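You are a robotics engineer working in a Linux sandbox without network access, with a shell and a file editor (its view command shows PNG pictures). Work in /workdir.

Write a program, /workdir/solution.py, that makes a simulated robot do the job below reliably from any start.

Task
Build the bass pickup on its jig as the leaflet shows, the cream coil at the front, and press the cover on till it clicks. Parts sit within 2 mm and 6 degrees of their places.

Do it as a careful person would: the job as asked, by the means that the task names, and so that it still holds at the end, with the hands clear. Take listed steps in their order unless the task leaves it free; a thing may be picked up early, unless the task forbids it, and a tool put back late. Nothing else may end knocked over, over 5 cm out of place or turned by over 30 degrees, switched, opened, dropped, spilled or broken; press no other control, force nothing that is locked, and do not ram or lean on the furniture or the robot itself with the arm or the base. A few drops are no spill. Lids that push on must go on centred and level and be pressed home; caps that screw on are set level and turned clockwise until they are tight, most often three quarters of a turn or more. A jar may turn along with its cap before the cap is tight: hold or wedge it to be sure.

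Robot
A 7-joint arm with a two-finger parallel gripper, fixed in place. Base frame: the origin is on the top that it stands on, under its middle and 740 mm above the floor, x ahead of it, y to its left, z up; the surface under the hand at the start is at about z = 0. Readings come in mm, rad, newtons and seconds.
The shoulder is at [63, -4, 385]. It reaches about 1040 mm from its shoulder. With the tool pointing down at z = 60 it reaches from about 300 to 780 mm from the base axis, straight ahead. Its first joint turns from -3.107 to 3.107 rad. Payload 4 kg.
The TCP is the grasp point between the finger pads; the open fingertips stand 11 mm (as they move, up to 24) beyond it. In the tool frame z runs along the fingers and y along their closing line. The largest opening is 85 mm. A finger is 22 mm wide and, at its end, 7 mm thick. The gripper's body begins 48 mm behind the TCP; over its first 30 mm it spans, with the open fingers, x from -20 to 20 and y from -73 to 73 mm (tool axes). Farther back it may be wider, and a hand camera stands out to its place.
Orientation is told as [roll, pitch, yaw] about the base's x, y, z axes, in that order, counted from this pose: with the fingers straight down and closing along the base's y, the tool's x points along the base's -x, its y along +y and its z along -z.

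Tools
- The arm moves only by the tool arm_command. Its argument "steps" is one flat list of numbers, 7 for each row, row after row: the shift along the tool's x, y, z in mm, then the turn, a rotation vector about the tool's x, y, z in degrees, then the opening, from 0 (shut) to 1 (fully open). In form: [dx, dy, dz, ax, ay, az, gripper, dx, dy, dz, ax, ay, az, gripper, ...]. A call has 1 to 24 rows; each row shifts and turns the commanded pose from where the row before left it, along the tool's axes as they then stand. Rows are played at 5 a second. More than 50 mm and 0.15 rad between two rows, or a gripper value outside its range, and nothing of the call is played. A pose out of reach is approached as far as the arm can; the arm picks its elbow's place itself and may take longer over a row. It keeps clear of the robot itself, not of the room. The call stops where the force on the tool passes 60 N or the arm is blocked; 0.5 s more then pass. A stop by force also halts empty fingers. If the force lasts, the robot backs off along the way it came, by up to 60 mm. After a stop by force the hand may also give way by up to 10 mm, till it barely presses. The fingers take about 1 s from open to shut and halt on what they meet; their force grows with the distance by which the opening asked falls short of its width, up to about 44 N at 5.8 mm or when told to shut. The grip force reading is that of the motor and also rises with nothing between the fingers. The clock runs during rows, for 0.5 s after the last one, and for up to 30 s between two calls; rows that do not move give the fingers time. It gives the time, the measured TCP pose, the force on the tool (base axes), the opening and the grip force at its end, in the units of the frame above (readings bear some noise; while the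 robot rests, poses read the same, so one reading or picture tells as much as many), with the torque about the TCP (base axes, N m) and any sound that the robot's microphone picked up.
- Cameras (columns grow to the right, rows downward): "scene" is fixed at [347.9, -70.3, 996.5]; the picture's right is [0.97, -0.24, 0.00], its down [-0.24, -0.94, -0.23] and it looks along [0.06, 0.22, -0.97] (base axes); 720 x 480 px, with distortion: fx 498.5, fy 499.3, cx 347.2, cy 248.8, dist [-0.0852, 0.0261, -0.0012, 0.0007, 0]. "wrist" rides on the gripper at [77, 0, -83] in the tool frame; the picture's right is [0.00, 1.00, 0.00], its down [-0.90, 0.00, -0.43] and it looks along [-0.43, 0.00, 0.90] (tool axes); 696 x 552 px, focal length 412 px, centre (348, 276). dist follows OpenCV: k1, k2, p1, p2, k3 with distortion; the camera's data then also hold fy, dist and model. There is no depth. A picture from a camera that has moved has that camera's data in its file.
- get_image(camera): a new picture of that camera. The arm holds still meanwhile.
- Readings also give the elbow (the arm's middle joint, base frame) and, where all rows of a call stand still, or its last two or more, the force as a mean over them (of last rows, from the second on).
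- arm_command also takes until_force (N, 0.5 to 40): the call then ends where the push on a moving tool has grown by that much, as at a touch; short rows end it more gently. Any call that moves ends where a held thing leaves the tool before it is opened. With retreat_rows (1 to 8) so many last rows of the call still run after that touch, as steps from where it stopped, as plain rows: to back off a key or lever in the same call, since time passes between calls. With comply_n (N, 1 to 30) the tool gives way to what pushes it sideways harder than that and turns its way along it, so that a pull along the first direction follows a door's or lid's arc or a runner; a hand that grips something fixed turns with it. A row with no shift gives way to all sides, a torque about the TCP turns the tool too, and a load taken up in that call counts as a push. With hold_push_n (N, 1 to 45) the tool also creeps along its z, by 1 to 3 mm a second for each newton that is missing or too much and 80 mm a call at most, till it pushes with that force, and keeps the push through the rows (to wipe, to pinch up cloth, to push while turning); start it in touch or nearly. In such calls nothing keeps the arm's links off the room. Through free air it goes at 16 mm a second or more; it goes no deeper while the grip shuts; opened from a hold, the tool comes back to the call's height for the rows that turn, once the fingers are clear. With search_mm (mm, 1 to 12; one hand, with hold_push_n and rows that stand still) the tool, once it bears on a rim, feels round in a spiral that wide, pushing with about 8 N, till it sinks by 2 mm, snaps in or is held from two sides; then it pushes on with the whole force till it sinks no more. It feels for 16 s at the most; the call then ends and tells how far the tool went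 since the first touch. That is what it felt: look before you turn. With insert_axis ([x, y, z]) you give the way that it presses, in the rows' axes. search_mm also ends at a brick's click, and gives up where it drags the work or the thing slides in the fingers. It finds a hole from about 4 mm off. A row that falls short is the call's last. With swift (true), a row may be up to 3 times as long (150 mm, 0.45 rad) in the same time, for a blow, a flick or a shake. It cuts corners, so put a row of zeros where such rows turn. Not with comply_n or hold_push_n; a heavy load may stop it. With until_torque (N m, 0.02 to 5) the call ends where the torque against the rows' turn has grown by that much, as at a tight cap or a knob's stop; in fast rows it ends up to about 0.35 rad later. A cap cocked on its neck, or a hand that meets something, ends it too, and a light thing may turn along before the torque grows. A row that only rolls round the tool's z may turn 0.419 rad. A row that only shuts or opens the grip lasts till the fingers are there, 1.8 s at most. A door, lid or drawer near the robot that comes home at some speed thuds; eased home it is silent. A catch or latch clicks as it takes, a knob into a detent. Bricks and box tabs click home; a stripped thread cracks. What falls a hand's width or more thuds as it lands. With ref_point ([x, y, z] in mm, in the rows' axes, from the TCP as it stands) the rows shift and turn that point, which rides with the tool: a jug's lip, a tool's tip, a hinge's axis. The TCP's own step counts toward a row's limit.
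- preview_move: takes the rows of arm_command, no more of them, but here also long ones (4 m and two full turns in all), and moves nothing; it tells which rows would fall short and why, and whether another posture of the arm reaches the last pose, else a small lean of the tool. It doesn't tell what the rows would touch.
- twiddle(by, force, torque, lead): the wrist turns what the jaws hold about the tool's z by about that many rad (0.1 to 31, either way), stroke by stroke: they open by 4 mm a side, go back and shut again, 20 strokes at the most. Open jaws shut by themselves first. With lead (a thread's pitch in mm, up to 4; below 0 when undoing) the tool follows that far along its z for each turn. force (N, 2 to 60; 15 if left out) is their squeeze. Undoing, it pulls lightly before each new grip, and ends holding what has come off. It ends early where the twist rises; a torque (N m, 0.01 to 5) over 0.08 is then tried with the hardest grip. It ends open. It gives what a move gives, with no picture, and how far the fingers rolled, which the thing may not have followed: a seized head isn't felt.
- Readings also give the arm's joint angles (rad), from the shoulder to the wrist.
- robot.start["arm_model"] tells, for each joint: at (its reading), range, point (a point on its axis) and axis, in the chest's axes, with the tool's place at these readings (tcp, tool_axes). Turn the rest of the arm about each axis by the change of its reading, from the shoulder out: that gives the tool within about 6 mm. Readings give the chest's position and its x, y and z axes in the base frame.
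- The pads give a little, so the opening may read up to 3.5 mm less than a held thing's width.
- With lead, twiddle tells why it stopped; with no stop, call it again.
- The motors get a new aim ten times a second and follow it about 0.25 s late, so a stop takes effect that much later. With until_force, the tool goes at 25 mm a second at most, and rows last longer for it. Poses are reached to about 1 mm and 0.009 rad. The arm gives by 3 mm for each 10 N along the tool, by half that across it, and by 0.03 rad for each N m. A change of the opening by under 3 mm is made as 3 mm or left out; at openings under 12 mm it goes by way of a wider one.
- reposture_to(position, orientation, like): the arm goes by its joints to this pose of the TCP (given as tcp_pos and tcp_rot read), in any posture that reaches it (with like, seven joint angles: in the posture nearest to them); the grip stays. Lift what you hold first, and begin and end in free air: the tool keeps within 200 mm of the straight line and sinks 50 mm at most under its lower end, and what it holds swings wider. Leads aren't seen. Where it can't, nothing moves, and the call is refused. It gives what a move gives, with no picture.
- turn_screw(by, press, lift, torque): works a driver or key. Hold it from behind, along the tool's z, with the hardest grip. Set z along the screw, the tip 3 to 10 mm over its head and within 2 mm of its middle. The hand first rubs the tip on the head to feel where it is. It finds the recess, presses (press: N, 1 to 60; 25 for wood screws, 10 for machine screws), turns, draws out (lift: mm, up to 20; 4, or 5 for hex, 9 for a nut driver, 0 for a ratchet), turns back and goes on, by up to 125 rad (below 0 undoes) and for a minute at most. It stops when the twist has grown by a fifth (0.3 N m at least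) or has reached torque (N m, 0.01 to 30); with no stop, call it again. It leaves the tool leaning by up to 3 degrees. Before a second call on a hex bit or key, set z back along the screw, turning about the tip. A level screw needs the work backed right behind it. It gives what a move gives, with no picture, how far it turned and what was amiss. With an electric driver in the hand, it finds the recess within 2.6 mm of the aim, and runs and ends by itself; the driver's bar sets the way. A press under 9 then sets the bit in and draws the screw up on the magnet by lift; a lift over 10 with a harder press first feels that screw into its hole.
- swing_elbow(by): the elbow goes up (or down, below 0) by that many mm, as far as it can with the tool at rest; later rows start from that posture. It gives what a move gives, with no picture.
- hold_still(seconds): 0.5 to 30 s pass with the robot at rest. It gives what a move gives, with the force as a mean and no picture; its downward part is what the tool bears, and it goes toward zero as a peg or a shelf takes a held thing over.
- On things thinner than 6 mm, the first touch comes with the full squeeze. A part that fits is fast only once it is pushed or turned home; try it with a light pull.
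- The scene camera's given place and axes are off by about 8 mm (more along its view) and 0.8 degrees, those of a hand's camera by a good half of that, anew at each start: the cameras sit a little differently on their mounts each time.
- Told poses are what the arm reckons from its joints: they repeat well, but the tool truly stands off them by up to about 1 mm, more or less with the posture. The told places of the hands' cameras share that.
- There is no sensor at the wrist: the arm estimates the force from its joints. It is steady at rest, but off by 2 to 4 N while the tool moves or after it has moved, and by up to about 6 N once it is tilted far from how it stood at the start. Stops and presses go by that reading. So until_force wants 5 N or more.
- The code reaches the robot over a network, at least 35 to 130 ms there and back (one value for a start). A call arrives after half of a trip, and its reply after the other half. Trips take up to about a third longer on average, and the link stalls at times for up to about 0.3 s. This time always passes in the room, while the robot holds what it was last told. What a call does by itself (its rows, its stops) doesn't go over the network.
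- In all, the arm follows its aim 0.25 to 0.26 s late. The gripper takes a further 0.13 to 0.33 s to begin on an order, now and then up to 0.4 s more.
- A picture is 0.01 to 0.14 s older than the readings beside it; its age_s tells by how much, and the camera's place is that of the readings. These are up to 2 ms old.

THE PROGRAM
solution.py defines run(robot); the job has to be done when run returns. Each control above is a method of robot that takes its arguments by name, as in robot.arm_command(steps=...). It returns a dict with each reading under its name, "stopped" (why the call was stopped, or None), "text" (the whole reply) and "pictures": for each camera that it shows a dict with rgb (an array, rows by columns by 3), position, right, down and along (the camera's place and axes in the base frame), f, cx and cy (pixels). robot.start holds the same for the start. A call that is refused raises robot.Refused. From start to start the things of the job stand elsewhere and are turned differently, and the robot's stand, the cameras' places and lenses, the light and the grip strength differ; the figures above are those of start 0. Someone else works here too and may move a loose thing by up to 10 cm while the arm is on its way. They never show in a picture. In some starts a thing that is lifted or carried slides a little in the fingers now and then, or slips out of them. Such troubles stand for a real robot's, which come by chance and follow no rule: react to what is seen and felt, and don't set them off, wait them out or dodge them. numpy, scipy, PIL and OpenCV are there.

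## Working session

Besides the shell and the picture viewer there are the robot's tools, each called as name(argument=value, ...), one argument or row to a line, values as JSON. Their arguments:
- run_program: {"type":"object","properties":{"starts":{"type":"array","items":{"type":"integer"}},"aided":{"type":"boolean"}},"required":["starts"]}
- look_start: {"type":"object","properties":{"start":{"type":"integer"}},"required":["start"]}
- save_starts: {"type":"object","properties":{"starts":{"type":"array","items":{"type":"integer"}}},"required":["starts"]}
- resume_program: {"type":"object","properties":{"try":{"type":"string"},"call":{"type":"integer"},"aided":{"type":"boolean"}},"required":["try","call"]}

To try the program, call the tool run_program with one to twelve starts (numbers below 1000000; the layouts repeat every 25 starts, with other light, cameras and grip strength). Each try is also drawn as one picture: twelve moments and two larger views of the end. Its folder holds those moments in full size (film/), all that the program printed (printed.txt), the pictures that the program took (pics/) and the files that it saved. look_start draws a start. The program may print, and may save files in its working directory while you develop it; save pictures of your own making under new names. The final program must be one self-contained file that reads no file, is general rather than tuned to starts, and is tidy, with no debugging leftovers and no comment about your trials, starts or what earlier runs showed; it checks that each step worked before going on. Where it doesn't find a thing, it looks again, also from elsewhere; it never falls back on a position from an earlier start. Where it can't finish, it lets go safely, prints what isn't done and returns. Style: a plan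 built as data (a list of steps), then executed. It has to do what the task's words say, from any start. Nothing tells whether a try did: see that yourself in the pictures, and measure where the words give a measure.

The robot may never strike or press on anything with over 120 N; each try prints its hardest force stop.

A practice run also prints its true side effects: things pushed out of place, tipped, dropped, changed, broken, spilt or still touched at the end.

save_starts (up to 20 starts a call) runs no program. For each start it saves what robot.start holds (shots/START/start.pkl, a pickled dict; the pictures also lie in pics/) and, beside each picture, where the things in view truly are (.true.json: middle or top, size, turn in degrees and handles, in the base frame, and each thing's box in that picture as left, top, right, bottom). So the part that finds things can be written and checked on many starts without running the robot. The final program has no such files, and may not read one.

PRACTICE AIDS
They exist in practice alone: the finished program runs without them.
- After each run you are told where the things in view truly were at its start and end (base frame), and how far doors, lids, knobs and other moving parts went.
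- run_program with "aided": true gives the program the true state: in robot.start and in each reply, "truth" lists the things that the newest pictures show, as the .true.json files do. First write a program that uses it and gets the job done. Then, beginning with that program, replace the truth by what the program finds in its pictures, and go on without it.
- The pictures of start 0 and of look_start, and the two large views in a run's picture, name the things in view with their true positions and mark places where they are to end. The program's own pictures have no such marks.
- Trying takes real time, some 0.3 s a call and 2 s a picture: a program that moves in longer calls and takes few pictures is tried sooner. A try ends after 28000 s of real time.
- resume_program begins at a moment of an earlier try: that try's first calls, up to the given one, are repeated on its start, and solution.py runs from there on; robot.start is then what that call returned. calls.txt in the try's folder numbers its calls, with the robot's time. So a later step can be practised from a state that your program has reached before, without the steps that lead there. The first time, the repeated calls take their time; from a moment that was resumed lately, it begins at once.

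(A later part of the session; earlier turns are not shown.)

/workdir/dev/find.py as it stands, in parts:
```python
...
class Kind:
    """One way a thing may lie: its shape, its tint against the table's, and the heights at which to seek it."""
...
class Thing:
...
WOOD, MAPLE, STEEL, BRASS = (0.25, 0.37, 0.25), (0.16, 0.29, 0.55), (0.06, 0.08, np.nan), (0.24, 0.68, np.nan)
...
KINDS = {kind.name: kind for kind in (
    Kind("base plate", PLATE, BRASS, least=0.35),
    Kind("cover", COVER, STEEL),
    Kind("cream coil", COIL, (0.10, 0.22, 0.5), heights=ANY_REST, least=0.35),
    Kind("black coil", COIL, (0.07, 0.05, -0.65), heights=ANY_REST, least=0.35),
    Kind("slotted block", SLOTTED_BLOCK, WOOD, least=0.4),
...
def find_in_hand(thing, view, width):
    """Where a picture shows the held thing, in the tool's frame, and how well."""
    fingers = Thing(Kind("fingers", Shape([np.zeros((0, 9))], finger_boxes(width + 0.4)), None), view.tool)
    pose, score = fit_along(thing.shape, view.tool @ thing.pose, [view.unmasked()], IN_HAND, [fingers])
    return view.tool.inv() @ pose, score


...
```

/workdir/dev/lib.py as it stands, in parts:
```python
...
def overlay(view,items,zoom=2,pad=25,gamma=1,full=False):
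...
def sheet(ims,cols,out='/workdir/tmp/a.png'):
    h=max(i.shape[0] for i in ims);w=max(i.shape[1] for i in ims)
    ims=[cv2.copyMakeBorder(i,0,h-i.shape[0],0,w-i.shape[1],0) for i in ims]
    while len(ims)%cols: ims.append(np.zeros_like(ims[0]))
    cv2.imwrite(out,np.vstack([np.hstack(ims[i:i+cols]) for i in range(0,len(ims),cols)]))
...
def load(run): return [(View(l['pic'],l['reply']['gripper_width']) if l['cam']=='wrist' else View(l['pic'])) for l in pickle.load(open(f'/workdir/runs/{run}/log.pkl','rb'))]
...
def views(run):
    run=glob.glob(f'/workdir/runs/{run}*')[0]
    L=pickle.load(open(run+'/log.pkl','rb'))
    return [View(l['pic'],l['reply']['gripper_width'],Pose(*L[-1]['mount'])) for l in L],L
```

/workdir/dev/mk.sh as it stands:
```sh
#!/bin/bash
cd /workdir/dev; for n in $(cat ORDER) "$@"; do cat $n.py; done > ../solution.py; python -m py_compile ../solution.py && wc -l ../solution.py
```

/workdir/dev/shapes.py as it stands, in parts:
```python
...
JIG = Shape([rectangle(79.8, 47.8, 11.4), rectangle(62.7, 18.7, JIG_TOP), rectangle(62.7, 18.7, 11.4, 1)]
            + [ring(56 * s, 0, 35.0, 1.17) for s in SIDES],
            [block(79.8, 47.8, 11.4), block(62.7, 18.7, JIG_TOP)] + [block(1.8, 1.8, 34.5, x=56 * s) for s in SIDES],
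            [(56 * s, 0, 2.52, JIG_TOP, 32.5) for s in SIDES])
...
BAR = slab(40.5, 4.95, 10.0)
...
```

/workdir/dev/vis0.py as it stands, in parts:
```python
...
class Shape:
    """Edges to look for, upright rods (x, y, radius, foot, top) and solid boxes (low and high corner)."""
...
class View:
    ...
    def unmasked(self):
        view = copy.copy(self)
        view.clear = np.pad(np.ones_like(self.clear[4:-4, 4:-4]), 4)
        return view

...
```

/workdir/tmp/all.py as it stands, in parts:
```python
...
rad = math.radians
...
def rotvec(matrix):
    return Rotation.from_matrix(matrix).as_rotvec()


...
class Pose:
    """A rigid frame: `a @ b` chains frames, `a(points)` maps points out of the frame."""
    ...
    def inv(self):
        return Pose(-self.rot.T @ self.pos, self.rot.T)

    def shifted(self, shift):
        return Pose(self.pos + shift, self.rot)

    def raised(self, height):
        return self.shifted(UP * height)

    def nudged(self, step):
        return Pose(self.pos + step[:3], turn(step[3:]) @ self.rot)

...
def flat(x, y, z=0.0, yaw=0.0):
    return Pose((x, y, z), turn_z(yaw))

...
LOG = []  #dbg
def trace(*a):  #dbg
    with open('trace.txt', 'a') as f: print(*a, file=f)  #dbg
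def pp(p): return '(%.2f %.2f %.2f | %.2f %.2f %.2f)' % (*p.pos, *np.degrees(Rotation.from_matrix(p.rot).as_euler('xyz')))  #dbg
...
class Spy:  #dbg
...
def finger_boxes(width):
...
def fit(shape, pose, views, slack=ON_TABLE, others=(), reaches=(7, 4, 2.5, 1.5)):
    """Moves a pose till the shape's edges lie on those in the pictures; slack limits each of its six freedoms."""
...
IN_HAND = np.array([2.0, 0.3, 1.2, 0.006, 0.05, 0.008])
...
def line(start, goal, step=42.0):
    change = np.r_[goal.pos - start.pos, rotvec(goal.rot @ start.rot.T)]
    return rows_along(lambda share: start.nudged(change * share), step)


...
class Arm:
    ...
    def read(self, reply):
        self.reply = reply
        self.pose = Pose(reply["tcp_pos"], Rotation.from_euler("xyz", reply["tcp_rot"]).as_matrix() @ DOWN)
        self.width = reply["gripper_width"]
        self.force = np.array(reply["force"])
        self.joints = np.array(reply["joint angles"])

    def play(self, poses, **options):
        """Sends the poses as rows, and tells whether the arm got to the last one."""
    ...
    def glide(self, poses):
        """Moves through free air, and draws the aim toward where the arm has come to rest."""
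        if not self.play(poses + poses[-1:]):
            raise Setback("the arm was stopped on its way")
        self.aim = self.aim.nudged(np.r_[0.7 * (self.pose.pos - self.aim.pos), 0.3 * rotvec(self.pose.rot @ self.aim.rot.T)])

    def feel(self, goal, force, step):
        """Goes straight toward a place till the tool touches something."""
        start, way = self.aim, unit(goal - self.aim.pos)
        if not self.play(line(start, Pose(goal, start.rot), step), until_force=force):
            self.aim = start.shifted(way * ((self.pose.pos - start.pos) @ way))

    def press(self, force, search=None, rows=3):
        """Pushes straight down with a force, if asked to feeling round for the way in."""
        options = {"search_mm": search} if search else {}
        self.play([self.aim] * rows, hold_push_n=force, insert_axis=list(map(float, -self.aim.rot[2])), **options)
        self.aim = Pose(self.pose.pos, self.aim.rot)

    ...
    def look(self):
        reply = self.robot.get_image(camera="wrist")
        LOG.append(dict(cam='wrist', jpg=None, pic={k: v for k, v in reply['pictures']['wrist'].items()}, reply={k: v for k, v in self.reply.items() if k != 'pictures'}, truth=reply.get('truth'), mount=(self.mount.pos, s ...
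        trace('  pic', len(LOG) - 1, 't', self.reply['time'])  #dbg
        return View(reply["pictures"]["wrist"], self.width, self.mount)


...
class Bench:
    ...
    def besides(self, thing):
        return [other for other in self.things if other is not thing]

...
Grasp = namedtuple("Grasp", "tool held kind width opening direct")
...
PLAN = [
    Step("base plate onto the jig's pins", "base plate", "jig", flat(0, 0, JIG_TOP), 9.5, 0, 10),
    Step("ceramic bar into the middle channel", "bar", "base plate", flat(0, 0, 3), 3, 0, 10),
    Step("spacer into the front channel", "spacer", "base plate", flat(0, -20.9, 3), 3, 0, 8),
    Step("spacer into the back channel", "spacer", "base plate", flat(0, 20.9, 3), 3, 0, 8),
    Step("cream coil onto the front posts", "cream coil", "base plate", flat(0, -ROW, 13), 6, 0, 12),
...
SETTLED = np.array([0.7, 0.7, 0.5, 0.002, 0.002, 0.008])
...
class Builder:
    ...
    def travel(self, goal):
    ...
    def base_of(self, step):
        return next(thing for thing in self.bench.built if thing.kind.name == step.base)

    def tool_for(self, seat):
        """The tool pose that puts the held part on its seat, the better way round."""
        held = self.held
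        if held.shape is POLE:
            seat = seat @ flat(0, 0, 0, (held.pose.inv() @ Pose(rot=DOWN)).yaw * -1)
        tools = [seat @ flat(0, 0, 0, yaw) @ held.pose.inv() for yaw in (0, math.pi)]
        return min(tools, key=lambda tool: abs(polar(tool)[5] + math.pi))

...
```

View /workdir/tmp/a.png

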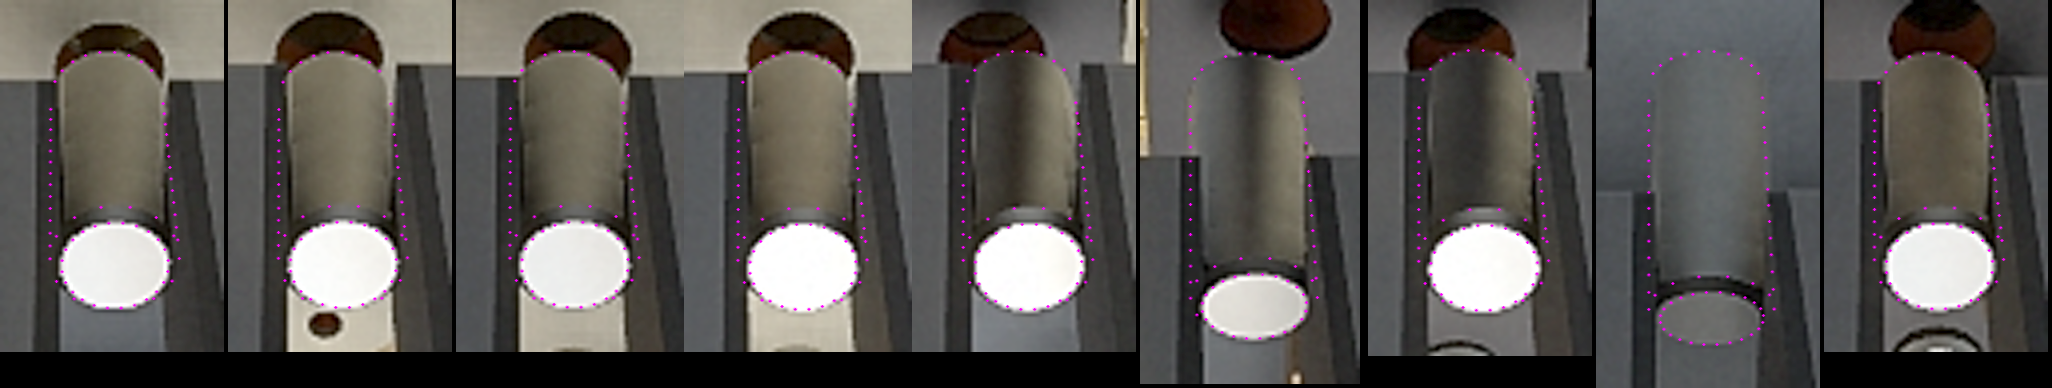

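```bash
cd /workdir; sed -i 's/finger_boxes(width + 0.4)/finger_boxes(width - 1.2)/' dev/find.py; python tmp/d2.py 009_start0 010_start21 010_start9 010_start2 2>&1 | cut -c1-260
cat > dev/rs.py <<'E'


def restore(robot, path):
    s = pickle.load(open(path, 'rb'))
    robot = Spy(robot)
    b = Builder(robot)
    P = lambda p: None if p is None else Pose(*p)
    T = lambda ts: [Thing(KINDS.get(n) or Kind("jig", JIG, WOOD), P(p)) for n, p in ts]
    b.bench.jig, b.bench.leaflet, b.bench.hue = P(s['jig']), P(s['leaflet']), s['hue']
    b.arm.mount, b.arm.aim, b.arm.opening = P(s['mount']), P(s['aim']), s['opening']
    b.bench.loose, b.bench.built = T(s['loose']), T(s['built'])
    b.held = (T(s['held']) or [None])[0]
    g = s['grasp']
    b.grasp = g and Grasp(P(g[0]), P(g[1]), KINDS[g[2]], *g[3:])
    robot.n = int(path.split('_')[-1][:-4])
    return b, s['step'], P(s['tool'])
E
cat > dev/x1.py <<'E'


def run(robot):
    import glob
    t = robot.start['time']
    n = min((abs(float(l.split()[1]) - t), int(l.split()[0])) for l in open('/workdir/runs/012_start7/calls.txt') if l.split()[0].isdigit() and os.path.exists('/workdir/runs/012_start7/state_%s.pkl' % l.split()[0]))[1]
    b, k, tool = restore(robot, '/workdir/runs/012_start7/state_%d.pkl' % n)
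    step, arm = PLAN[k], b.arm
    for off in OFFS:
        base = b.base_of(step)
        b.travel(b.tool_for(base.pose @ step.seat).raised(step.entry + 6))
        view = arm.look()
        old = b.held.pose
        b.held.pose, score = find_in_hand(b.held, view, arm.width)
        pose, _ = fit(base.shape, base.pose, [view], SETTLED, b.bench.besides(base) + [Thing(b.held.kind, view.tool @ b.held.pose)], (4, 2.5, 1.5))
        tool = b.tool_for(pose @ step.seat)
        aim = tool.shifted((*off, 0))
        arm.glide(line(arm.aim, aim.raised(step.entry + 2.5)))
        t0 = arm.reply['time']
        arm.feel(aim.raised(step.let_go - 2 * (step.let_go == 0)).pos, 6, 2.0)
        out = 'off %s slid %s feel %s' % (off, pp(old.inv() @ b.held.pose), arm.pose.pos - tool.pos)
        if arm.pose.pos[2] - tool.pos[2] > step.let_go + 1.3:
            arm.press(10, 3)
            out += ' search %s %s' % (arm.pose.pos - tool.pos, arm.force)
        trace(out, '%.1fs' % (arm.reply['time'] - t0))
        arm.play(line(arm.aim, arm.aim.raised(step.entry + 6 - step.let_go), 4))
    pickle.dump(LOG, open('log.pkl', 'wb'))
import os
OFFS = [(0, 0), (1, 0), (-1, 0), (0, 1), (0, -1), (1.8, 0), (-1.8, 0), (0, 1.8), (1.3, -1.3), (0, 0)]
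E
dev/mk.sh rs x1; grep -n 'ckpt' runs/012_start7/trace.txt | tr '\n' ' '
```

```text
009_start0 [-0.07  0.01] leaflet 0.85 [  9.1   96.64 133.  ] 0.005073076603252957
   base pl 0.69 tilt 14, cover 0.84, cream c 0.82, black c 0.69, slotted 0.85, pole bl 0.89, plate b 0.71, bar 0.61, spacer 0.91, spacer 0.89 pole pi 0.65
   missed [] 20
010_start21 [-0.1  -0.05] leaflet 0.79 [ 12.84  96.97 133.  ] 0.007542297600323877
   base pl 0.67 tilt 28, cover 0.79, cream c 0.84, black c 0.73, slotted 0.89, pole bl 0.94, plate b 0.76, bar 0.70, spacer 0.89, spacer 0.88 pole pi 0.50
   missed [] 23
010_start9 [-0.06 -0.06] leaflet 0.84 [ -7.51  96.22 133.  ] 0.5066777166590697
   base pl 0.75 tilt 0, cover 0.91, cream c 0.87, black c 0.73, slotted 0.88, pole bl 0.93, plate b 0.88, bar 0.78, spacer 0.89, spacer 0.86 pole pi 0.59
   missed [] 24
010_start2 [-0.11 -0.08] leaflet 0.74 [ 26.16  96.49 133.  ] 1.0321754328186756
   FALSE lying pole piece 0.57 (-314.74 173.42 16.34 | -0.00 -0.00 -0.04) maple spacer 144
   base pl 0.66 tilt 8, cover 0.84, cream c 0.83, black c 0.68, slotted 0.87, pole bl 0.92, plate b 0.83, bar 0.76, spacer 0.89, spacer 0.86 pole pi 0.65
   missed [('pole piece', [-231.0, -68.0, 5.0])] 25
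1316 ../solution.py
49:  ckpt 50 65:  ckpt 70 81:  ckpt 89 97:  ckpt 108 113:  ckpt 127 129:  ckpt 146 145:  ckpt 166 161:  ckpt 185 177:  ckpt 204 193:  ckpt 224 209:  ckpt 243 225:  ckpt 262 241:  ckpt 281 266:  ckpt 316 
```

resume_program(
  try="012_start7",
  call=70,
)

```text
start 7: the program ran to its end; ended at 321 s after 60 calls; force stops 0; side effects: hb magnet is still touched; picture: runs/013_start7/film.png
truly, at the start (base frame, mm): pickup base plate middle [481.0, 100.0, 10.0], turned -145.0 degrees; maple spacer middle [148.0, 286.0, 14.0], turned 0.0 degrees; cream coil middle [484.0, 394.0, 6.0], turned 0.0 degrees; maple spacer middle [148.0, 354.0, 14.0], turned 0.0 degrees; black coil middle [393.0, 343.0, 6.0], turned -111.0 degrees; pole piece middle [378.0, 156.0, 12.0], turned 157.0 degrees; pole piece middle [324.0, 293.0, 12.0], turned -98.0 degrees; pole piece middle [275.0, 381.0, 12.0], turned -31.0 degrees; pole piece middle [203.0, 387.0, 12.0], turned 54.0 degrees; pole piece middle [259.0, 328.0, 12.0], turned -103.0 degrees; pole piece middle [310.0, 393.0, 12.0], turned -63.0 degrees; pickup cover middle [512.0, 309.0, 12.0], turned 10.0 degrees; plate block middle [495.0, 180.0, 8.0], turned 0.0 degrees; leaflet middle [369.0, 549.0, 133.0], turned -5.0 degrees
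truly, at the end (base frame, mm): pickup base plate middle [320.0, 230.0, 36.0], turned -180.0 degrees; ceramic bar middle [319.0, 229.0, 45.0], turned 0.0 degrees; maple spacer middle [148.0, 286.0, 14.0], turned 0.0 degrees; cream coil middle [484.0, 394.0, 6.0], turned 0.0 degrees; maple spacer middle [148.0, 354.0, 14.0], turned 0.0 degrees; black coil middle [393.0, 343.0, 6.0], turned -111.0 degrees; pole piece middle [378.0, 156.0, 12.0], turned 157.0 degrees; pole piece middle [324.0, 293.0, 12.0], turned -98.0 degrees; pole piece middle [184.0, 111.0, 12.0], turned -122.0 degrees; pole piece middle [275.0, 381.0, 12.0], turned -31.0 degrees; pole piece middle [203.0, 387.0, 12.0], turned 54.0 degrees; pole piece middle [259.0, 328.0, 12.0], turned -103.0 degrees; pole piece middle [310.0, 393.0, 12.0], turned -63.0 degrees; plate block middle [495.0, 180.0, 8.0], turned 0.0 degrees; pole block middle [144.0, 200.0, 8.0], turned 0.0 degrees; slotted block middle [148.0, 320.0, 6.0], turned 0.0 degrees
```

```bash
cd /workdir; ls runs | tail -3; grep -v '  pic' runs/013_start7/trace.txt | sed 's/; the commanded pose is now the measured one//' | cut -c1-220
```

```text
011_start7
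012_start7
013_start7
   ! 75 154.1 stopped in row 3: it sank and bears again, or is held from two sides [] {}
off (0, 0) slid (0.26 0.32 0.25 | -0.10 -0.15 -0.03) feel [-0.82 -0.14  1.93] search [-0.92 -2.24 -1.37] [-2.6  3.9  1.4] 9.4s
   ! 81 174.3 stopped in row 3: it sank and bears again, or is held from two sides [] {}
off (1, 0) slid (0.68 0.18 0.83 | -0.05 -0.92 -0.19) feel [1.09 0.4  2.17] search [-0.61 -2.3  -0.93] [-2.5  2.5  0.6] 16.5s
   ! 87 190.3 stopped in row 3: it sank and bears again, or is held from two sides [] {}
off (-1, 0) slid (-0.32 -0.04 0.01 | -0.02 -0.92 -0.30) feel [-0.75  0.33  1.89] search [-3.55 -0.37 -0.71] [ 0.1  1.5 -0.2] 12.2s
   ! 93 210.5 stopped in row 3: it sank and bears again, or is held from two sides [] {}
off (0, 1) slid (0.08 0.11 -0.02 | -0.05 -0.57 0.02) feel [0.71 1.39 2.09] search [ 0.61 -0.51  0.09] [0.9 1.5 0.8] 16.4s
   ! 99 224.2 stopped in row 3: it sank and bears again, or is held from two sides [] {}
off (0, -1) slid (6.00 0.04 1.19 | -0.02 1.74 0.09) feel [-0.05 -1.4   5.51] search [ 2.85 -2.3   1.01] [-0.6  4.  -0.7] 9.9s
off (1.8, 0) slid (-5.76 -0.09 0.14 | 0.01 0.68 -0.17) feel [ 2.   -0.3   3.18] search [-1.6  -1.3   0.58] [ 1.7 -0.8  6.5] 18.5s
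off (-1.8, 0) slid (-0.01 0.00 -0.06 | -0.00 -1.31 -0.15) feel [-2.03  1.08  3.1 ] search [-5.83 -1.32  0.8 ] [-0.6  1.2  8. ] 18.4s
off (0, 1.8) slid (-0.02 0.19 0.01 | -0.04 -0.51 -0.17) feel [0.39 1.78 2.97] search [-0.11 -0.82  1.17] [0.7 4.  7.2] 18.5s
   ! 123 306.9 stopped in row 3: it sank and bears again, or is held from two sides [] {}
off (1.3, -1.3) slid (-0.07 -0.00 0.01 | 0.01 -1.94 -0.17) feel [ 0.99 -1.67  2.4 ] search [-3.71  0.53  1.1 ] [1.7 1.7 0.5] 12.2s
   ! 129 319.7 stopped in row 3: it sank and bears again, or is held from two sides [] {}
off (0, 0) slid (0.09 0.02 0.14 | -0.01 -1.60 -0.03) feel [-0.   -0.51  1.95] search [-3.   -1.91  1.45] [0.  2.1 1.4] 9.0s
```

```bash
cd /workdir; cat > dev/x1.py <<'E'


def run(robot):
    b, k, tool = restore(robot, '/workdir/runs/012_start7/state_70.pkl')
    step, arm = PLAN[k], b.arm
    base = b.base_of(step)
    h0 = b.held.pose
    def see(tag):
        view = arm.look()
        h, score = find_in_hand(Thing(b.held.kind, h0), view, arm.width)
        pose, s2 = fit(base.shape, base.pose, [view], SETTLED, b.bench.besides(base) + [Thing(b.held.kind, view.tool @ h)], (4, 2.5, 1.5))
        J = b.bench.built[0]
        jig, s3 = fit(JIG, J.pose, [view], SETTLED, [base, Thing(b.held.kind, view.tool @ h)], (4, 2.5, 1.5))
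        trace(tag, 'tool', arm.pose.pos - tool.pos, 'aim', arm.aim.pos - tool.pos, 'F', arm.force, 'hand', pp(h0.inv() @ h), '%.2f' % score, 'part', pp((pose @ step.seat).inv() @ view.tool @ h), 'plate', (pose.pos - base.pose.pos), 'jig', jig.pos - J.pose.pos)
    see('hover')
    arm.glide(line(arm.aim, tool.raised(5.5)))
    see('low')
    arm.feel(tool.raised(-3).pos, 6, 2.0)
    see('feel')
    arm.press(10, 3)
    see('search')
    c = tool.shifted((0, 0, arm.pose.pos[2] - tool.pos[2] - 1))
    for off in ((0, 0), (0, 2), (0, 4), (0, 0), (0, -2), (0, -4), (0, 0), (2, 0), (4, 0), (0, 0), (-2, 0), (-4, 0)):
        arm.play([c.shifted((*off, 0))] * 3)
        see(str(off))
    pickle.dump(LOG, open('log.pkl', 'wb'))
E
dev/mk.sh rs x1
```

```text
1313 ../solution.py
```

resume_program(
  try="012_start7",
  call=70,
)

```text
start 7: the program ran to its end; ended at 172 s after 31 calls; force stops 0; side effects: hb magnet is still touched; picture: runs/014_start7/film.png
truly, at the start (base frame, mm): pickup base plate middle [481.0, 100.0, 10.0], turned -145.0 degrees; maple spacer middle [148.0, 286.0, 14.0], turned 0.0 degrees; cream coil middle [484.0, 394.0, 6.0], turned 0.0 degrees; maple spacer middle [148.0, 354.0, 14.0], turned 0.0 degrees; black coil middle [393.0, 343.0, 6.0], turned -111.0 degrees; pole piece middle [378.0, 156.0, 12.0], turned 157.0 degrees; pole piece middle [324.0, 293.0, 12.0], turned -98.0 degrees; pole piece middle [275.0, 381.0, 12.0], turned -31.0 degrees; pole piece middle [203.0, 387.0, 12.0], turned 54.0 degrees; pole piece middle [259.0, 328.0, 12.0], turned -103.0 degrees; pole piece middle [310.0, 393.0, 12.0], turned -63.0 degrees; pickup cover middle [512.0, 309.0, 12.0], turned 10.0 degrees; plate block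 middle [495.0, 180.0, 8.0], turned 0.0 degrees; leaflet middle [369.0, 549.0, 133.0], turned -5.0 degrees
truly, at the end (base frame, mm): pickup base plate middle [320.0, 230.0, 36.0], turned 180.0 degrees; ceramic bar middle [320.0, 231.0, 34.0], turned 0.0 degrees; maple spacer middle [148.0, 286.0, 14.0], turned 0.0 degrees; cream coil middle [484.0, 394.0, 6.0], turned 0.0 degrees; maple spacer middle [148.0, 354.0, 14.0], turned 0.0 degrees; black coil middle [393.0, 343.0, 6.0], turned -111.0 degrees; pole piece middle [378.0, 156.0, 12.0], turned 157.0 degrees; pole piece middle [324.0, 293.0, 12.0], turned -98.0 degrees; pole piece middle [184.0, 111.0, 12.0], turned -122.0 degrees; pole piece middle [275.0, 381.0, 12.0], turned -31.0 degrees; pole piece middle [203.0, 387.0, 12.0], turned 54.0 degrees; pole piece middle [259.0, 328.0, 12.0], turned -103.0 degrees; pole piece middle [310.0, 393.0, 12.0], turned -63.0 degrees; plate block middle [495.0, 180.0, 8.0], turned 0.0 degrees; pole block middle [144.0, 200.0, 8.0], turned 0.0 degrees; slotted block middle [148.0, 320.0, 6.0], turned 0.0 degrees
```

```bash
cd /workdir; grep -v '  pic' runs/014_start7/trace.txt | sed 's/; the commanded pose is now the measured one//; s/  */ /g' | cut -c1-250
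```

```text
hover tool [ 0.67 -1.16 8.8 ] aim [ 0.47 -0.62 8.79] F [-0.7 2.9 0.1] hand (0.26 0.35 0.25 | -0.11 -0.17 -0.03) 0.63 part (1.86 0.23 9.65 | 0.19 0.09 -1.02) plate [-0.23 -0.08 0.28] jig [-0.09 -0.1 0.02]
low tool [ 1.07 -0.56 5.4 ] aim [ 0.75 -0.39 5.43] F [-0.3 2.1 -1.5] hand (-0.26 0.15 -0.22 | -0.05 0.09 -0.28) 0.60 part (1.76 0.05 5.54 | -0.20 0.13 -0.67) plate [-0.14 -0.05 0.22] jig [-0.09 -0.11 -0.14]
feel tool [ 0.27 -0.16 1.6 ] aim [ 0.41 -0.21 1.58] F [-1.9 1. 0.9] hand (0.44 0.14 0.39 | -0.05 -0.43 -0.24) 0.64 part (1.87 0.72 2.65 | -0.21 -0.38 -0.71) plate [-0.21 0.08 0.19] jig [-0.04 0.06 -0.02]
 ! 76 155.7 stopped in row 3: it sank and bears again, or is held from two sides [] {}
search tool [-1.23 -2.66 -1.5 ] aim [-1.23 -2.66 -1.5 ] F [-2. 2.4 0.5] hand (6.50 0.30 -0.07 | -0.08 1.37 -0.20) 0.62 part (5.87 -0.85 -1.32 | 0.63 2.29 0.94) plate [ 0.08 -0.41 0.44] jig [ 0.06 -0.06 0.04]
(0, 0) tool [-1.23 -0.96 -1.6 ] aim [ 0. 0. -2.5] F [-2.9 0.1 3.1] hand (6.37 0.22 -0.34 | -0.05 1.30 -0.40) 0.62 part (5.76 -0.11 -1.57 | 0.47 2.29 0.77) plate [-0.06 0.19 0.15] jig [-0.08 -0.08 -0.17]
(0, 2) tool [-1.23 -0.76 -1.6 ] aim [ 0. 2. -2.5] F [-2.5 -2. 3.5] hand (-0.02 0.25 -0.01 | -0.07 -0.95 -0.11) 0.55 part (-0.61 -0.21 -1.08 | 0.31 0.06 1.02) plate [0.08 0.38 0.06] jig [ 0.08 -0.03 -0.2 ]
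(0, 4) tool [-1.13 -0.56 -1.6 ] aim [ 0. 4. -2.5] F [-2.2 -6.1 3.7] hand (3.80 0.21 0.48 | -0.06 1.81 -0.27) 0.55 part (3.28 -0.08 -0.53 | 0.03 2.87 0.76) plate [0.03 0.29 0.02] jig [ 0.14 -0.09 -0.12]
(0, 0) tool [-1.13 -0.86 -1.6 ] aim [ 0. 0. -2.5] F [-3.4 -0.5 3.3] hand (3.72 0.22 0.41 | -0.07 1.86 -0.28) 0.56 part (3.16 -0.13 -0.68 | 0.48 2.94 0.82) plate [-0.26 0.19 0.14] jig [-0.22 -0.19 -0.07]
(0, -2) tool [-1.13 -0.96 -1.6 ] aim [ 0. -2. -2.5] F [-3.2 1.4 3.4] hand (6.50 0.24 -0.12 | -0.06 1.28 -0.42) 0.61 part (6.00 -0.06 -1.16 | 0.70 2.33 0.67) plate [0.01 0.47 0.11] jig [ 0.13 0.13 -0.01]
(0, -4) tool [-0.83 -2.56 -1.8 ] aim [ 0. -4. -2.5] F [-1.8 4.6 2.6] hand (5.66 0.27 -0.07 | -0.07 -1.36 -0.19) 0.55 part (5.01 -0.87 -1.35 | 0.81 -0.28 0.99) plate [ 0.05 -0.2 0.37] jig [ 0.03 0.01 -0.03]
(0, 0) tool [-1.03 -0.86 -1.7 ] aim [ 0. 0. -2.5] F [-2.5 0. 2.1] hand (6.41 0.22 -0.25 | -0.06 1.25 -0.42) 0.61 part (5.88 0.00 -1.30 | 0.51 2.32 0.63) plate [-0.17 0.26 0.12] jig [-0.09 0.04 0.01]
(2, 0) tool [-1.03 -0.86 -1.7 ] aim [ 2. 0. -2.5] F [-4.4 0. 2.5] hand (6.54 0.23 -0.10 | -0.06 1.18 -0.41) 0.58 part (6.08 -0.00 -1.16 | 0.49 2.32 0.69) plate [-0.25 0.29 0.15] jig [-0.12 0.03 0.02]
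(4, 0) tool [-0.83 -0.86 -1.6 ] aim [ 4. 0. -2.5] F [-7. 0.6 3.3] hand (6.45 0.20 -0.12 | -0.05 1.10 -0.40) 0.57 part (5.96 -0.06 -1.13 | 0.48 2.51 0.79) plate [-0.23 0.28 0.14] jig [-0.13 -0.02 -0.05]
(0, 0) tool [-1.03 -0.86 -1.7 ] aim [ 0. 0. -2.5] F [-3.3 0.3 2.9] hand (3.70 0.21 0.41 | -0.05 1.70 -0.23) 0.54 part (3.17 -0.15 -0.74 | 0.54 2.86 1.00) plate [0.01 0.22 0.01] jig [ 0.09 -0.13 -0.23]
(-2, 0) tool [-1.13 -0.86 -1.7 ] aim [-2. 0. -2.5] F [ 0. -0.1 2.6] hand (1.75 0.24 0.25 | -0.06 0.10 -0.13) 0.53 part (1.17 -0.14 -0.80 | 0.54 1.16 1.03) plate [0.08 0.28 0.01] jig [ 0.13 -0.06 -0.18]
(-4, 0) tool [-1.93 -0.86 -1.6 ] aim [-4. 0. -2.5] F [ 2.2 -1.4 1.3] hand (7.44 0.19 -0.66 | -0.04 0.35 -0.37) 0.60 part (6.03 -0.03 -1.74 | 0.59 1.33 0.65) plate [-0.37 0.63 0.18] jig [-0.26 0.28 -0. ]
```

```bash
cd /workdir; cat > tmp/v1.py <<'E'
exec(open('/workdir/dev/lib.py').read())
s=pickle.load(open('runs/012_start7/state_70.pkl','rb'))
tool=Pose(*s['tool']); h0=Pose(*s['held'][0][1])
print('aim',pp(tool.inv()@Pose(*s['aim'])),'tool',pp(tool),'held',pp(h0),[ (n,pp(Pose(*p))) for n,p in s['built']])
V,L=views('014')
for v in V[:5]: print(pp(tool.inv()@v.tool))
V,L=views('013')
ims=[]
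for i,v in enumerate(V):
    fingers=Thing(Kind("fingers", Shape([np.zeros((0, 9))], finger_boxes(10.1-1.2)), None), v.tool)
    out=[]
    for vv,oth in ((v,()),(v.unmasked(),[fingers])):
        r=[fit(BAR,v.tool@h0@flat(dx,0),[vv],IN_HAND,oth) for dx in (0,2.5,-2.5,5,-5,8,-8)]
        r.sort(key=lambda x:-x[1]); q=[((v.tool@h0).inv()@p,sc) for p,sc in r]
        sec=next(x for x in q if abs(x[0].pos[0]-q[0][0].pos[0])>1.5)
        out.append('%s %.2f | 2nd %.1f %.2f'%(pp(q[0][0]),q[0][1],sec[0].pos[0],sec[1]))
    print(i,*out)
    if i in (0,3,4,9): ims.append(overlay(v.unmasked(),[(BAR,r[0][0])],3,15,.6))
sheet(ims,4)
E
python tmp/v1.py
```

```text
aim (-1.98 0.61 -8.58 | 0.11 -0.16 0.27) tool (324.13 231.36 60.00 | 179.99 16.13 -1.48) held (5.51 0.77 30.49 | 179.66 15.85 -1.14) [('jig', '(320.98 230.59 0.20 | 0.11 -0.05 -0.01)'), ('base plate', '(321.12 230.74 25.94 | -0.08 0.28 -0.33)')]
(-0.93 0.27 -9.55 | 0.52 -0.28 0.81)
(0.46 -0.05 -6.10 | -0.04 -0.05 0.46)
(0.76 -0.83 -2.52 | -0.04 -0.03 0.46)
(0.44 1.91 0.90 | 0.32 -0.92 -1.48)
(0.41 0.40 1.19 | 0.14 -0.99 -1.36)
0 (4.19 -0.00 0.12 | -0.01 3.86 -0.12) 0.56 | 2nd -0.0 0.56 (0.26 0.32 0.25 | -0.10 -0.15 -0.03) 0.62 | 2nd 4.2 0.58
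1 (0.57 0.20 0.74 | -0.06 -0.86 0.10) 0.56 | 2nd 7.4 0.49 (0.66 0.34 0.82 | -0.09 -0.91 0.01) 0.63 | 2nd 7.5 0.59
2 (-0.02 0.08 0.52 | -0.05 -1.66 0.01) 0.56 | 2nd -2.5 0.39 (0.12 0.18 0.64 | -0.08 -1.73 -0.09) 0.58 | 2nd 6.5 0.47
3 (3.98 -0.01 0.06 | -0.03 2.20 -0.16) 0.58 | 2nd 0.1 0.57 (0.17 0.34 0.58 | -0.10 -2.26 -0.02) 0.63 | 2nd 4.1 0.58
4 (5.43 0.08 0.59 | -0.03 1.20 -0.02) 0.60 | 2nd 7.2 0.48 (5.43 0.19 0.59 | -0.06 1.20 -0.23) 0.62 | 2nd 7.3 0.50
5 (-0.38 0.13 1.45 | -0.04 0.52 0.10) 0.51 | 2nd -2.0 0.44 (-0.37 0.29 1.46 | -0.08 0.51 -0.06) 0.59 | 2nd 8.5 0.51
6 (-0.77 0.11 0.97 | -0.03 -0.46 0.03) 0.46 | 2nd 6.5 0.37 (-0.61 0.23 1.12 | -0.06 -0.56 -0.10) 0.53 | 2nd 6.6 0.46
7 (1.80 0.09 0.75 | -0.02 1.83 -0.08) 0.51 | 2nd -2.0 0.50 (7.78 0.17 -0.10 | -0.04 0.85 -0.26) 0.54 | 2nd 1.8 0.54
8 (3.98 -0.01 1.24 | -0.01 1.12 0.01) 0.40 | 2nd 0.8 0.35 (4.07 0.28 1.33 | -0.08 1.07 -0.09) 0.51 | 2nd 1.0 0.44
9 (2.57 -0.02 -0.11 | -0.02 0.51 -0.13) 0.50 | 2nd 4.8 0.41 (2.63 0.04 -0.06 | -0.03 0.47 -0.19) 0.50 | 2nd 4.7 0.44
```

View /workdir/tmp/a.png

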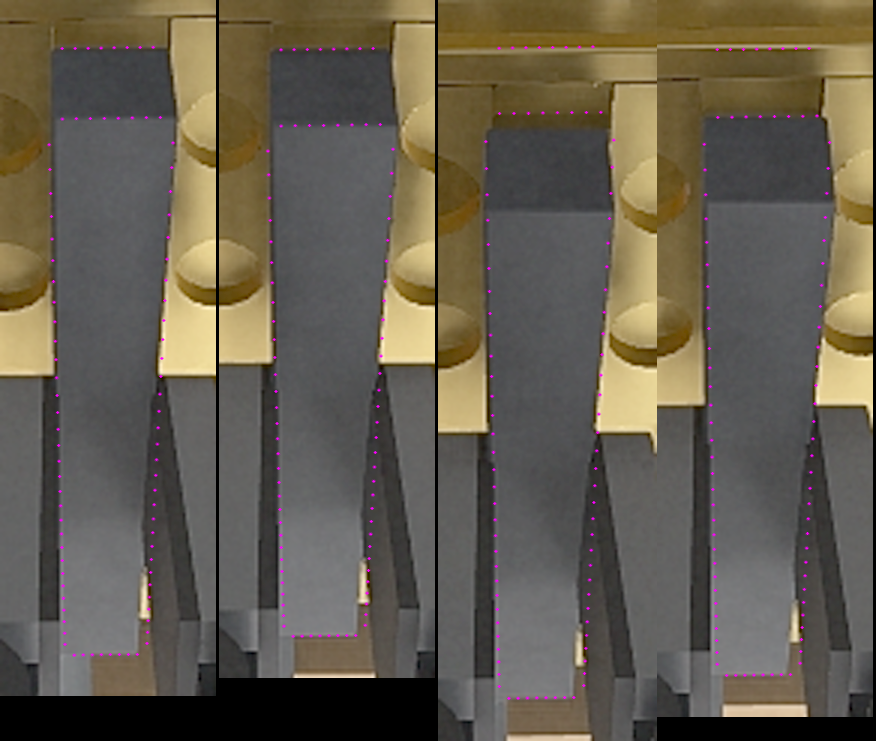

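```bash
cd /workdir; cat > dev/x1.py <<'E'


def run(robot):
    b, k, tool = restore(robot, '/workdir/runs/012_start7/state_70.pkl')
    arm = b.arm
    c = arm.aim.raised(10)
    def show(tag):
        trace(tag, np.round(arm.pose.pos - c.pos, 1), np.round(np.degrees(rotvec(arm.pose.rot @ c.rot.T)), 2))
    for k in range(8):
        arm.play([c.raised(3), c, c]); show('same')
    for k in range(8):
        arm.play([c.nudged(np.array([0, 0, 3, 0, 0, rad(2)])), c, c]); show('sameR')
    for k in range(10):
        p = c.nudged(np.array([0.2 * k, 0, 0, 0, 0, rad(0.12 * k)]))
        arm.play([p.raised(3), p, p]); show('step %.1f %.2f' % (0.2 * k, .12 * k))
    for k in range(6):
        p = c.nudged(np.array([0, 0, 3 * (k % 2), 0, 0, rad(0.12 * k)]))
        arm.play([p, p]); show('z %.2f' % (.12 * k))
E
dev/mk.sh rs x1
```

```text
1305 ../solution.py
```

resume_program(
  try="012_start7",
  call=70,
)

```text
start 7: the program ran to its end; ended at 179 s after 32 calls; force stops 0; side effects: hb magnet is still touched; picture: runs/015_start7/film.png
truly, at the start (base frame, mm): pickup base plate middle [481.0, 100.0, 10.0], turned -145.0 degrees; maple spacer middle [148.0, 286.0, 14.0], turned 0.0 degrees; cream coil middle [484.0, 394.0, 6.0], turned 0.0 degrees; maple spacer middle [148.0, 354.0, 14.0], turned 0.0 degrees; black coil middle [393.0, 343.0, 6.0], turned -111.0 degrees; pole piece middle [378.0, 156.0, 12.0], turned 157.0 degrees; pole piece middle [324.0, 293.0, 12.0], turned -98.0 degrees; pole piece middle [275.0, 381.0, 12.0], turned -31.0 degrees; pole piece middle [203.0, 387.0, 12.0], turned 54.0 degrees; pole piece middle [259.0, 328.0, 12.0], turned -103.0 degrees; pole piece middle [310.0, 393.0, 12.0], turned -63.0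 degrees; pickup cover middle [512.0, 309.0, 12.0], turned 10.0 degrees; plate block middle [495.0, 180.0, 8.0], turned 0.0 degrees; leaflet middle [369.0, 549.0, 133.0], turned -5.0 degrees
truly, at the end (base frame, mm): pickup base plate middle [320.0, 230.0, 36.0], turned 180.0 degrees; ceramic bar middle [324.0, 230.0, 57.0], turned -2.0 degrees; maple spacer middle [148.0, 286.0, 14.0], turned 0.0 degrees; cream coil middle [484.0, 394.0, 6.0], turned 0.0 degrees; maple spacer middle [148.0, 354.0, 14.0], turned 0.0 degrees; black coil middle [393.0, 343.0, 6.0], turned -111.0 degrees; pole piece middle [378.0, 156.0, 12.0], turned 157.0 degrees; pole piece middle [324.0, 293.0, 12.0], turned -98.0 degrees; pole piece middle [184.0, 111.0, 12.0], turned -122.0 degrees; pole piece middle [275.0, 381.0, 12.0], turned -31.0 degrees; pole piece middle [203.0, 387.0, 12.0], turned 54.0 degrees; pole piece middle [259.0, 328.0, 12.0], turned -103.0 degrees; pole piece middle [310.0, 393.0, 12.0], turned -63.0 degrees; plate block middle [495.0, 180.0, 8.0], turned 0.0 degrees; pole block middle [144.0, 200.0, 8.0], turned 0.0 degrees; slotted block middle [148.0, 320.0, 6.0], turned 0.0 degrees
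```

```bash
cd /workdir; sed 's/  */ /g' runs/015_start7/trace.txt
```

```text
same [ 0.6 -0. 0.5] [ 0.26 0.09 -0.58]
same [ 0.5 -0. 0.3] [ 0.26 0.09 -0.58]
same [0.6 0.1 0.3] [ 0.26 0.09 -0.58]
same [0.7 0.2 0.3] [ 0.26 0.09 -0.58]
same [0.9 0.3 0.4] [ 0.26 0.09 -0.58]
same [0.9 0.3 0.7] [ 0.26 0.09 -0.58]
same [1. 0.4 0.6] [ 0.26 0.09 -0.58]
same [1.1 0.4 0.5] [ 0.26 0.09 -0.58]
sameR [ 1. -0.2 0.5] [-0.24 -0.07 -0.55]
sameR [ 0.9 -0.2 0.3] [-0.14 -0.07 -0.58]
sameR [ 0.6 -0.1 0.3] [-0.14 -0.07 -0.58]
sameR [ 0.5 -0.1 0. ] [-0.13 -0.02 -0.18]
sameR [ 1. 0.3 -0.1] [-0.13 -0.02 -0.69]
sameR [ 1.2 -0.1 0.3] [-0.14 -0.07 -0.69]
sameR [ 1. -0. 0.5] [-0.14 -0.07 -0.69]
sameR [ 1. -0.1 0.2] [-0.13 -0.07 -0.29]
step 0.0 0.00 [ 1.2 -0. 0.3] [-0.13 -0.07 -0.29]
step 0.2 0.12 [ 1.2 -0. 0.2] [-0.13 -0.07 -0.29]
step 0.4 0.24 [1.3 0.1 0.2] [-0.13 -0.07 -0.29]
step 0.6 0.36 [1.4 0.1 0.1] [-0.13 -0.07 -0.29]
step 0.8 0.48 [1.5 0.2 0.1] [-0.13 -0.07 -0.29]
step 1.0 0.60 [ 1.3 -0. 0.5] [-0.13 -0.07 0.22]
step 1.2 0.72 [2. 0.3 0.3] [-0.13 -0.07 0.22]
step 1.4 0.84 [1.8 0.1 0.2] [-0.13 -0.07 0.22]
step 1.6 0.96 [ 2.6 -0.3 0. ] [-0.13 -0.07 0.22]
step 1.8 1.08 [ 2.5 -0.3 -0.4] [0.2 0.09 0.58]
z 0.00 [ 1.2 -0.6 0.2] [ 0.15 0.09 -0.49]
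z 0.12 [ 0.9 -0.6 2.4] [ 0.15 0.09 -0.37]
z 0.24 [ 0.9 -0.5 0. ] [ 0.15 0.09 -0.37]
z 0.36 [ 0.8 -0.6 2.4] [0.2 0.09 0.13]
z 0.48 [ 1.1 -0.4 -0.1] [0.2 0.09 0.13]
z 0.60 [ 1. -0.4 2.8] [0.2 0.09 0.13]
```

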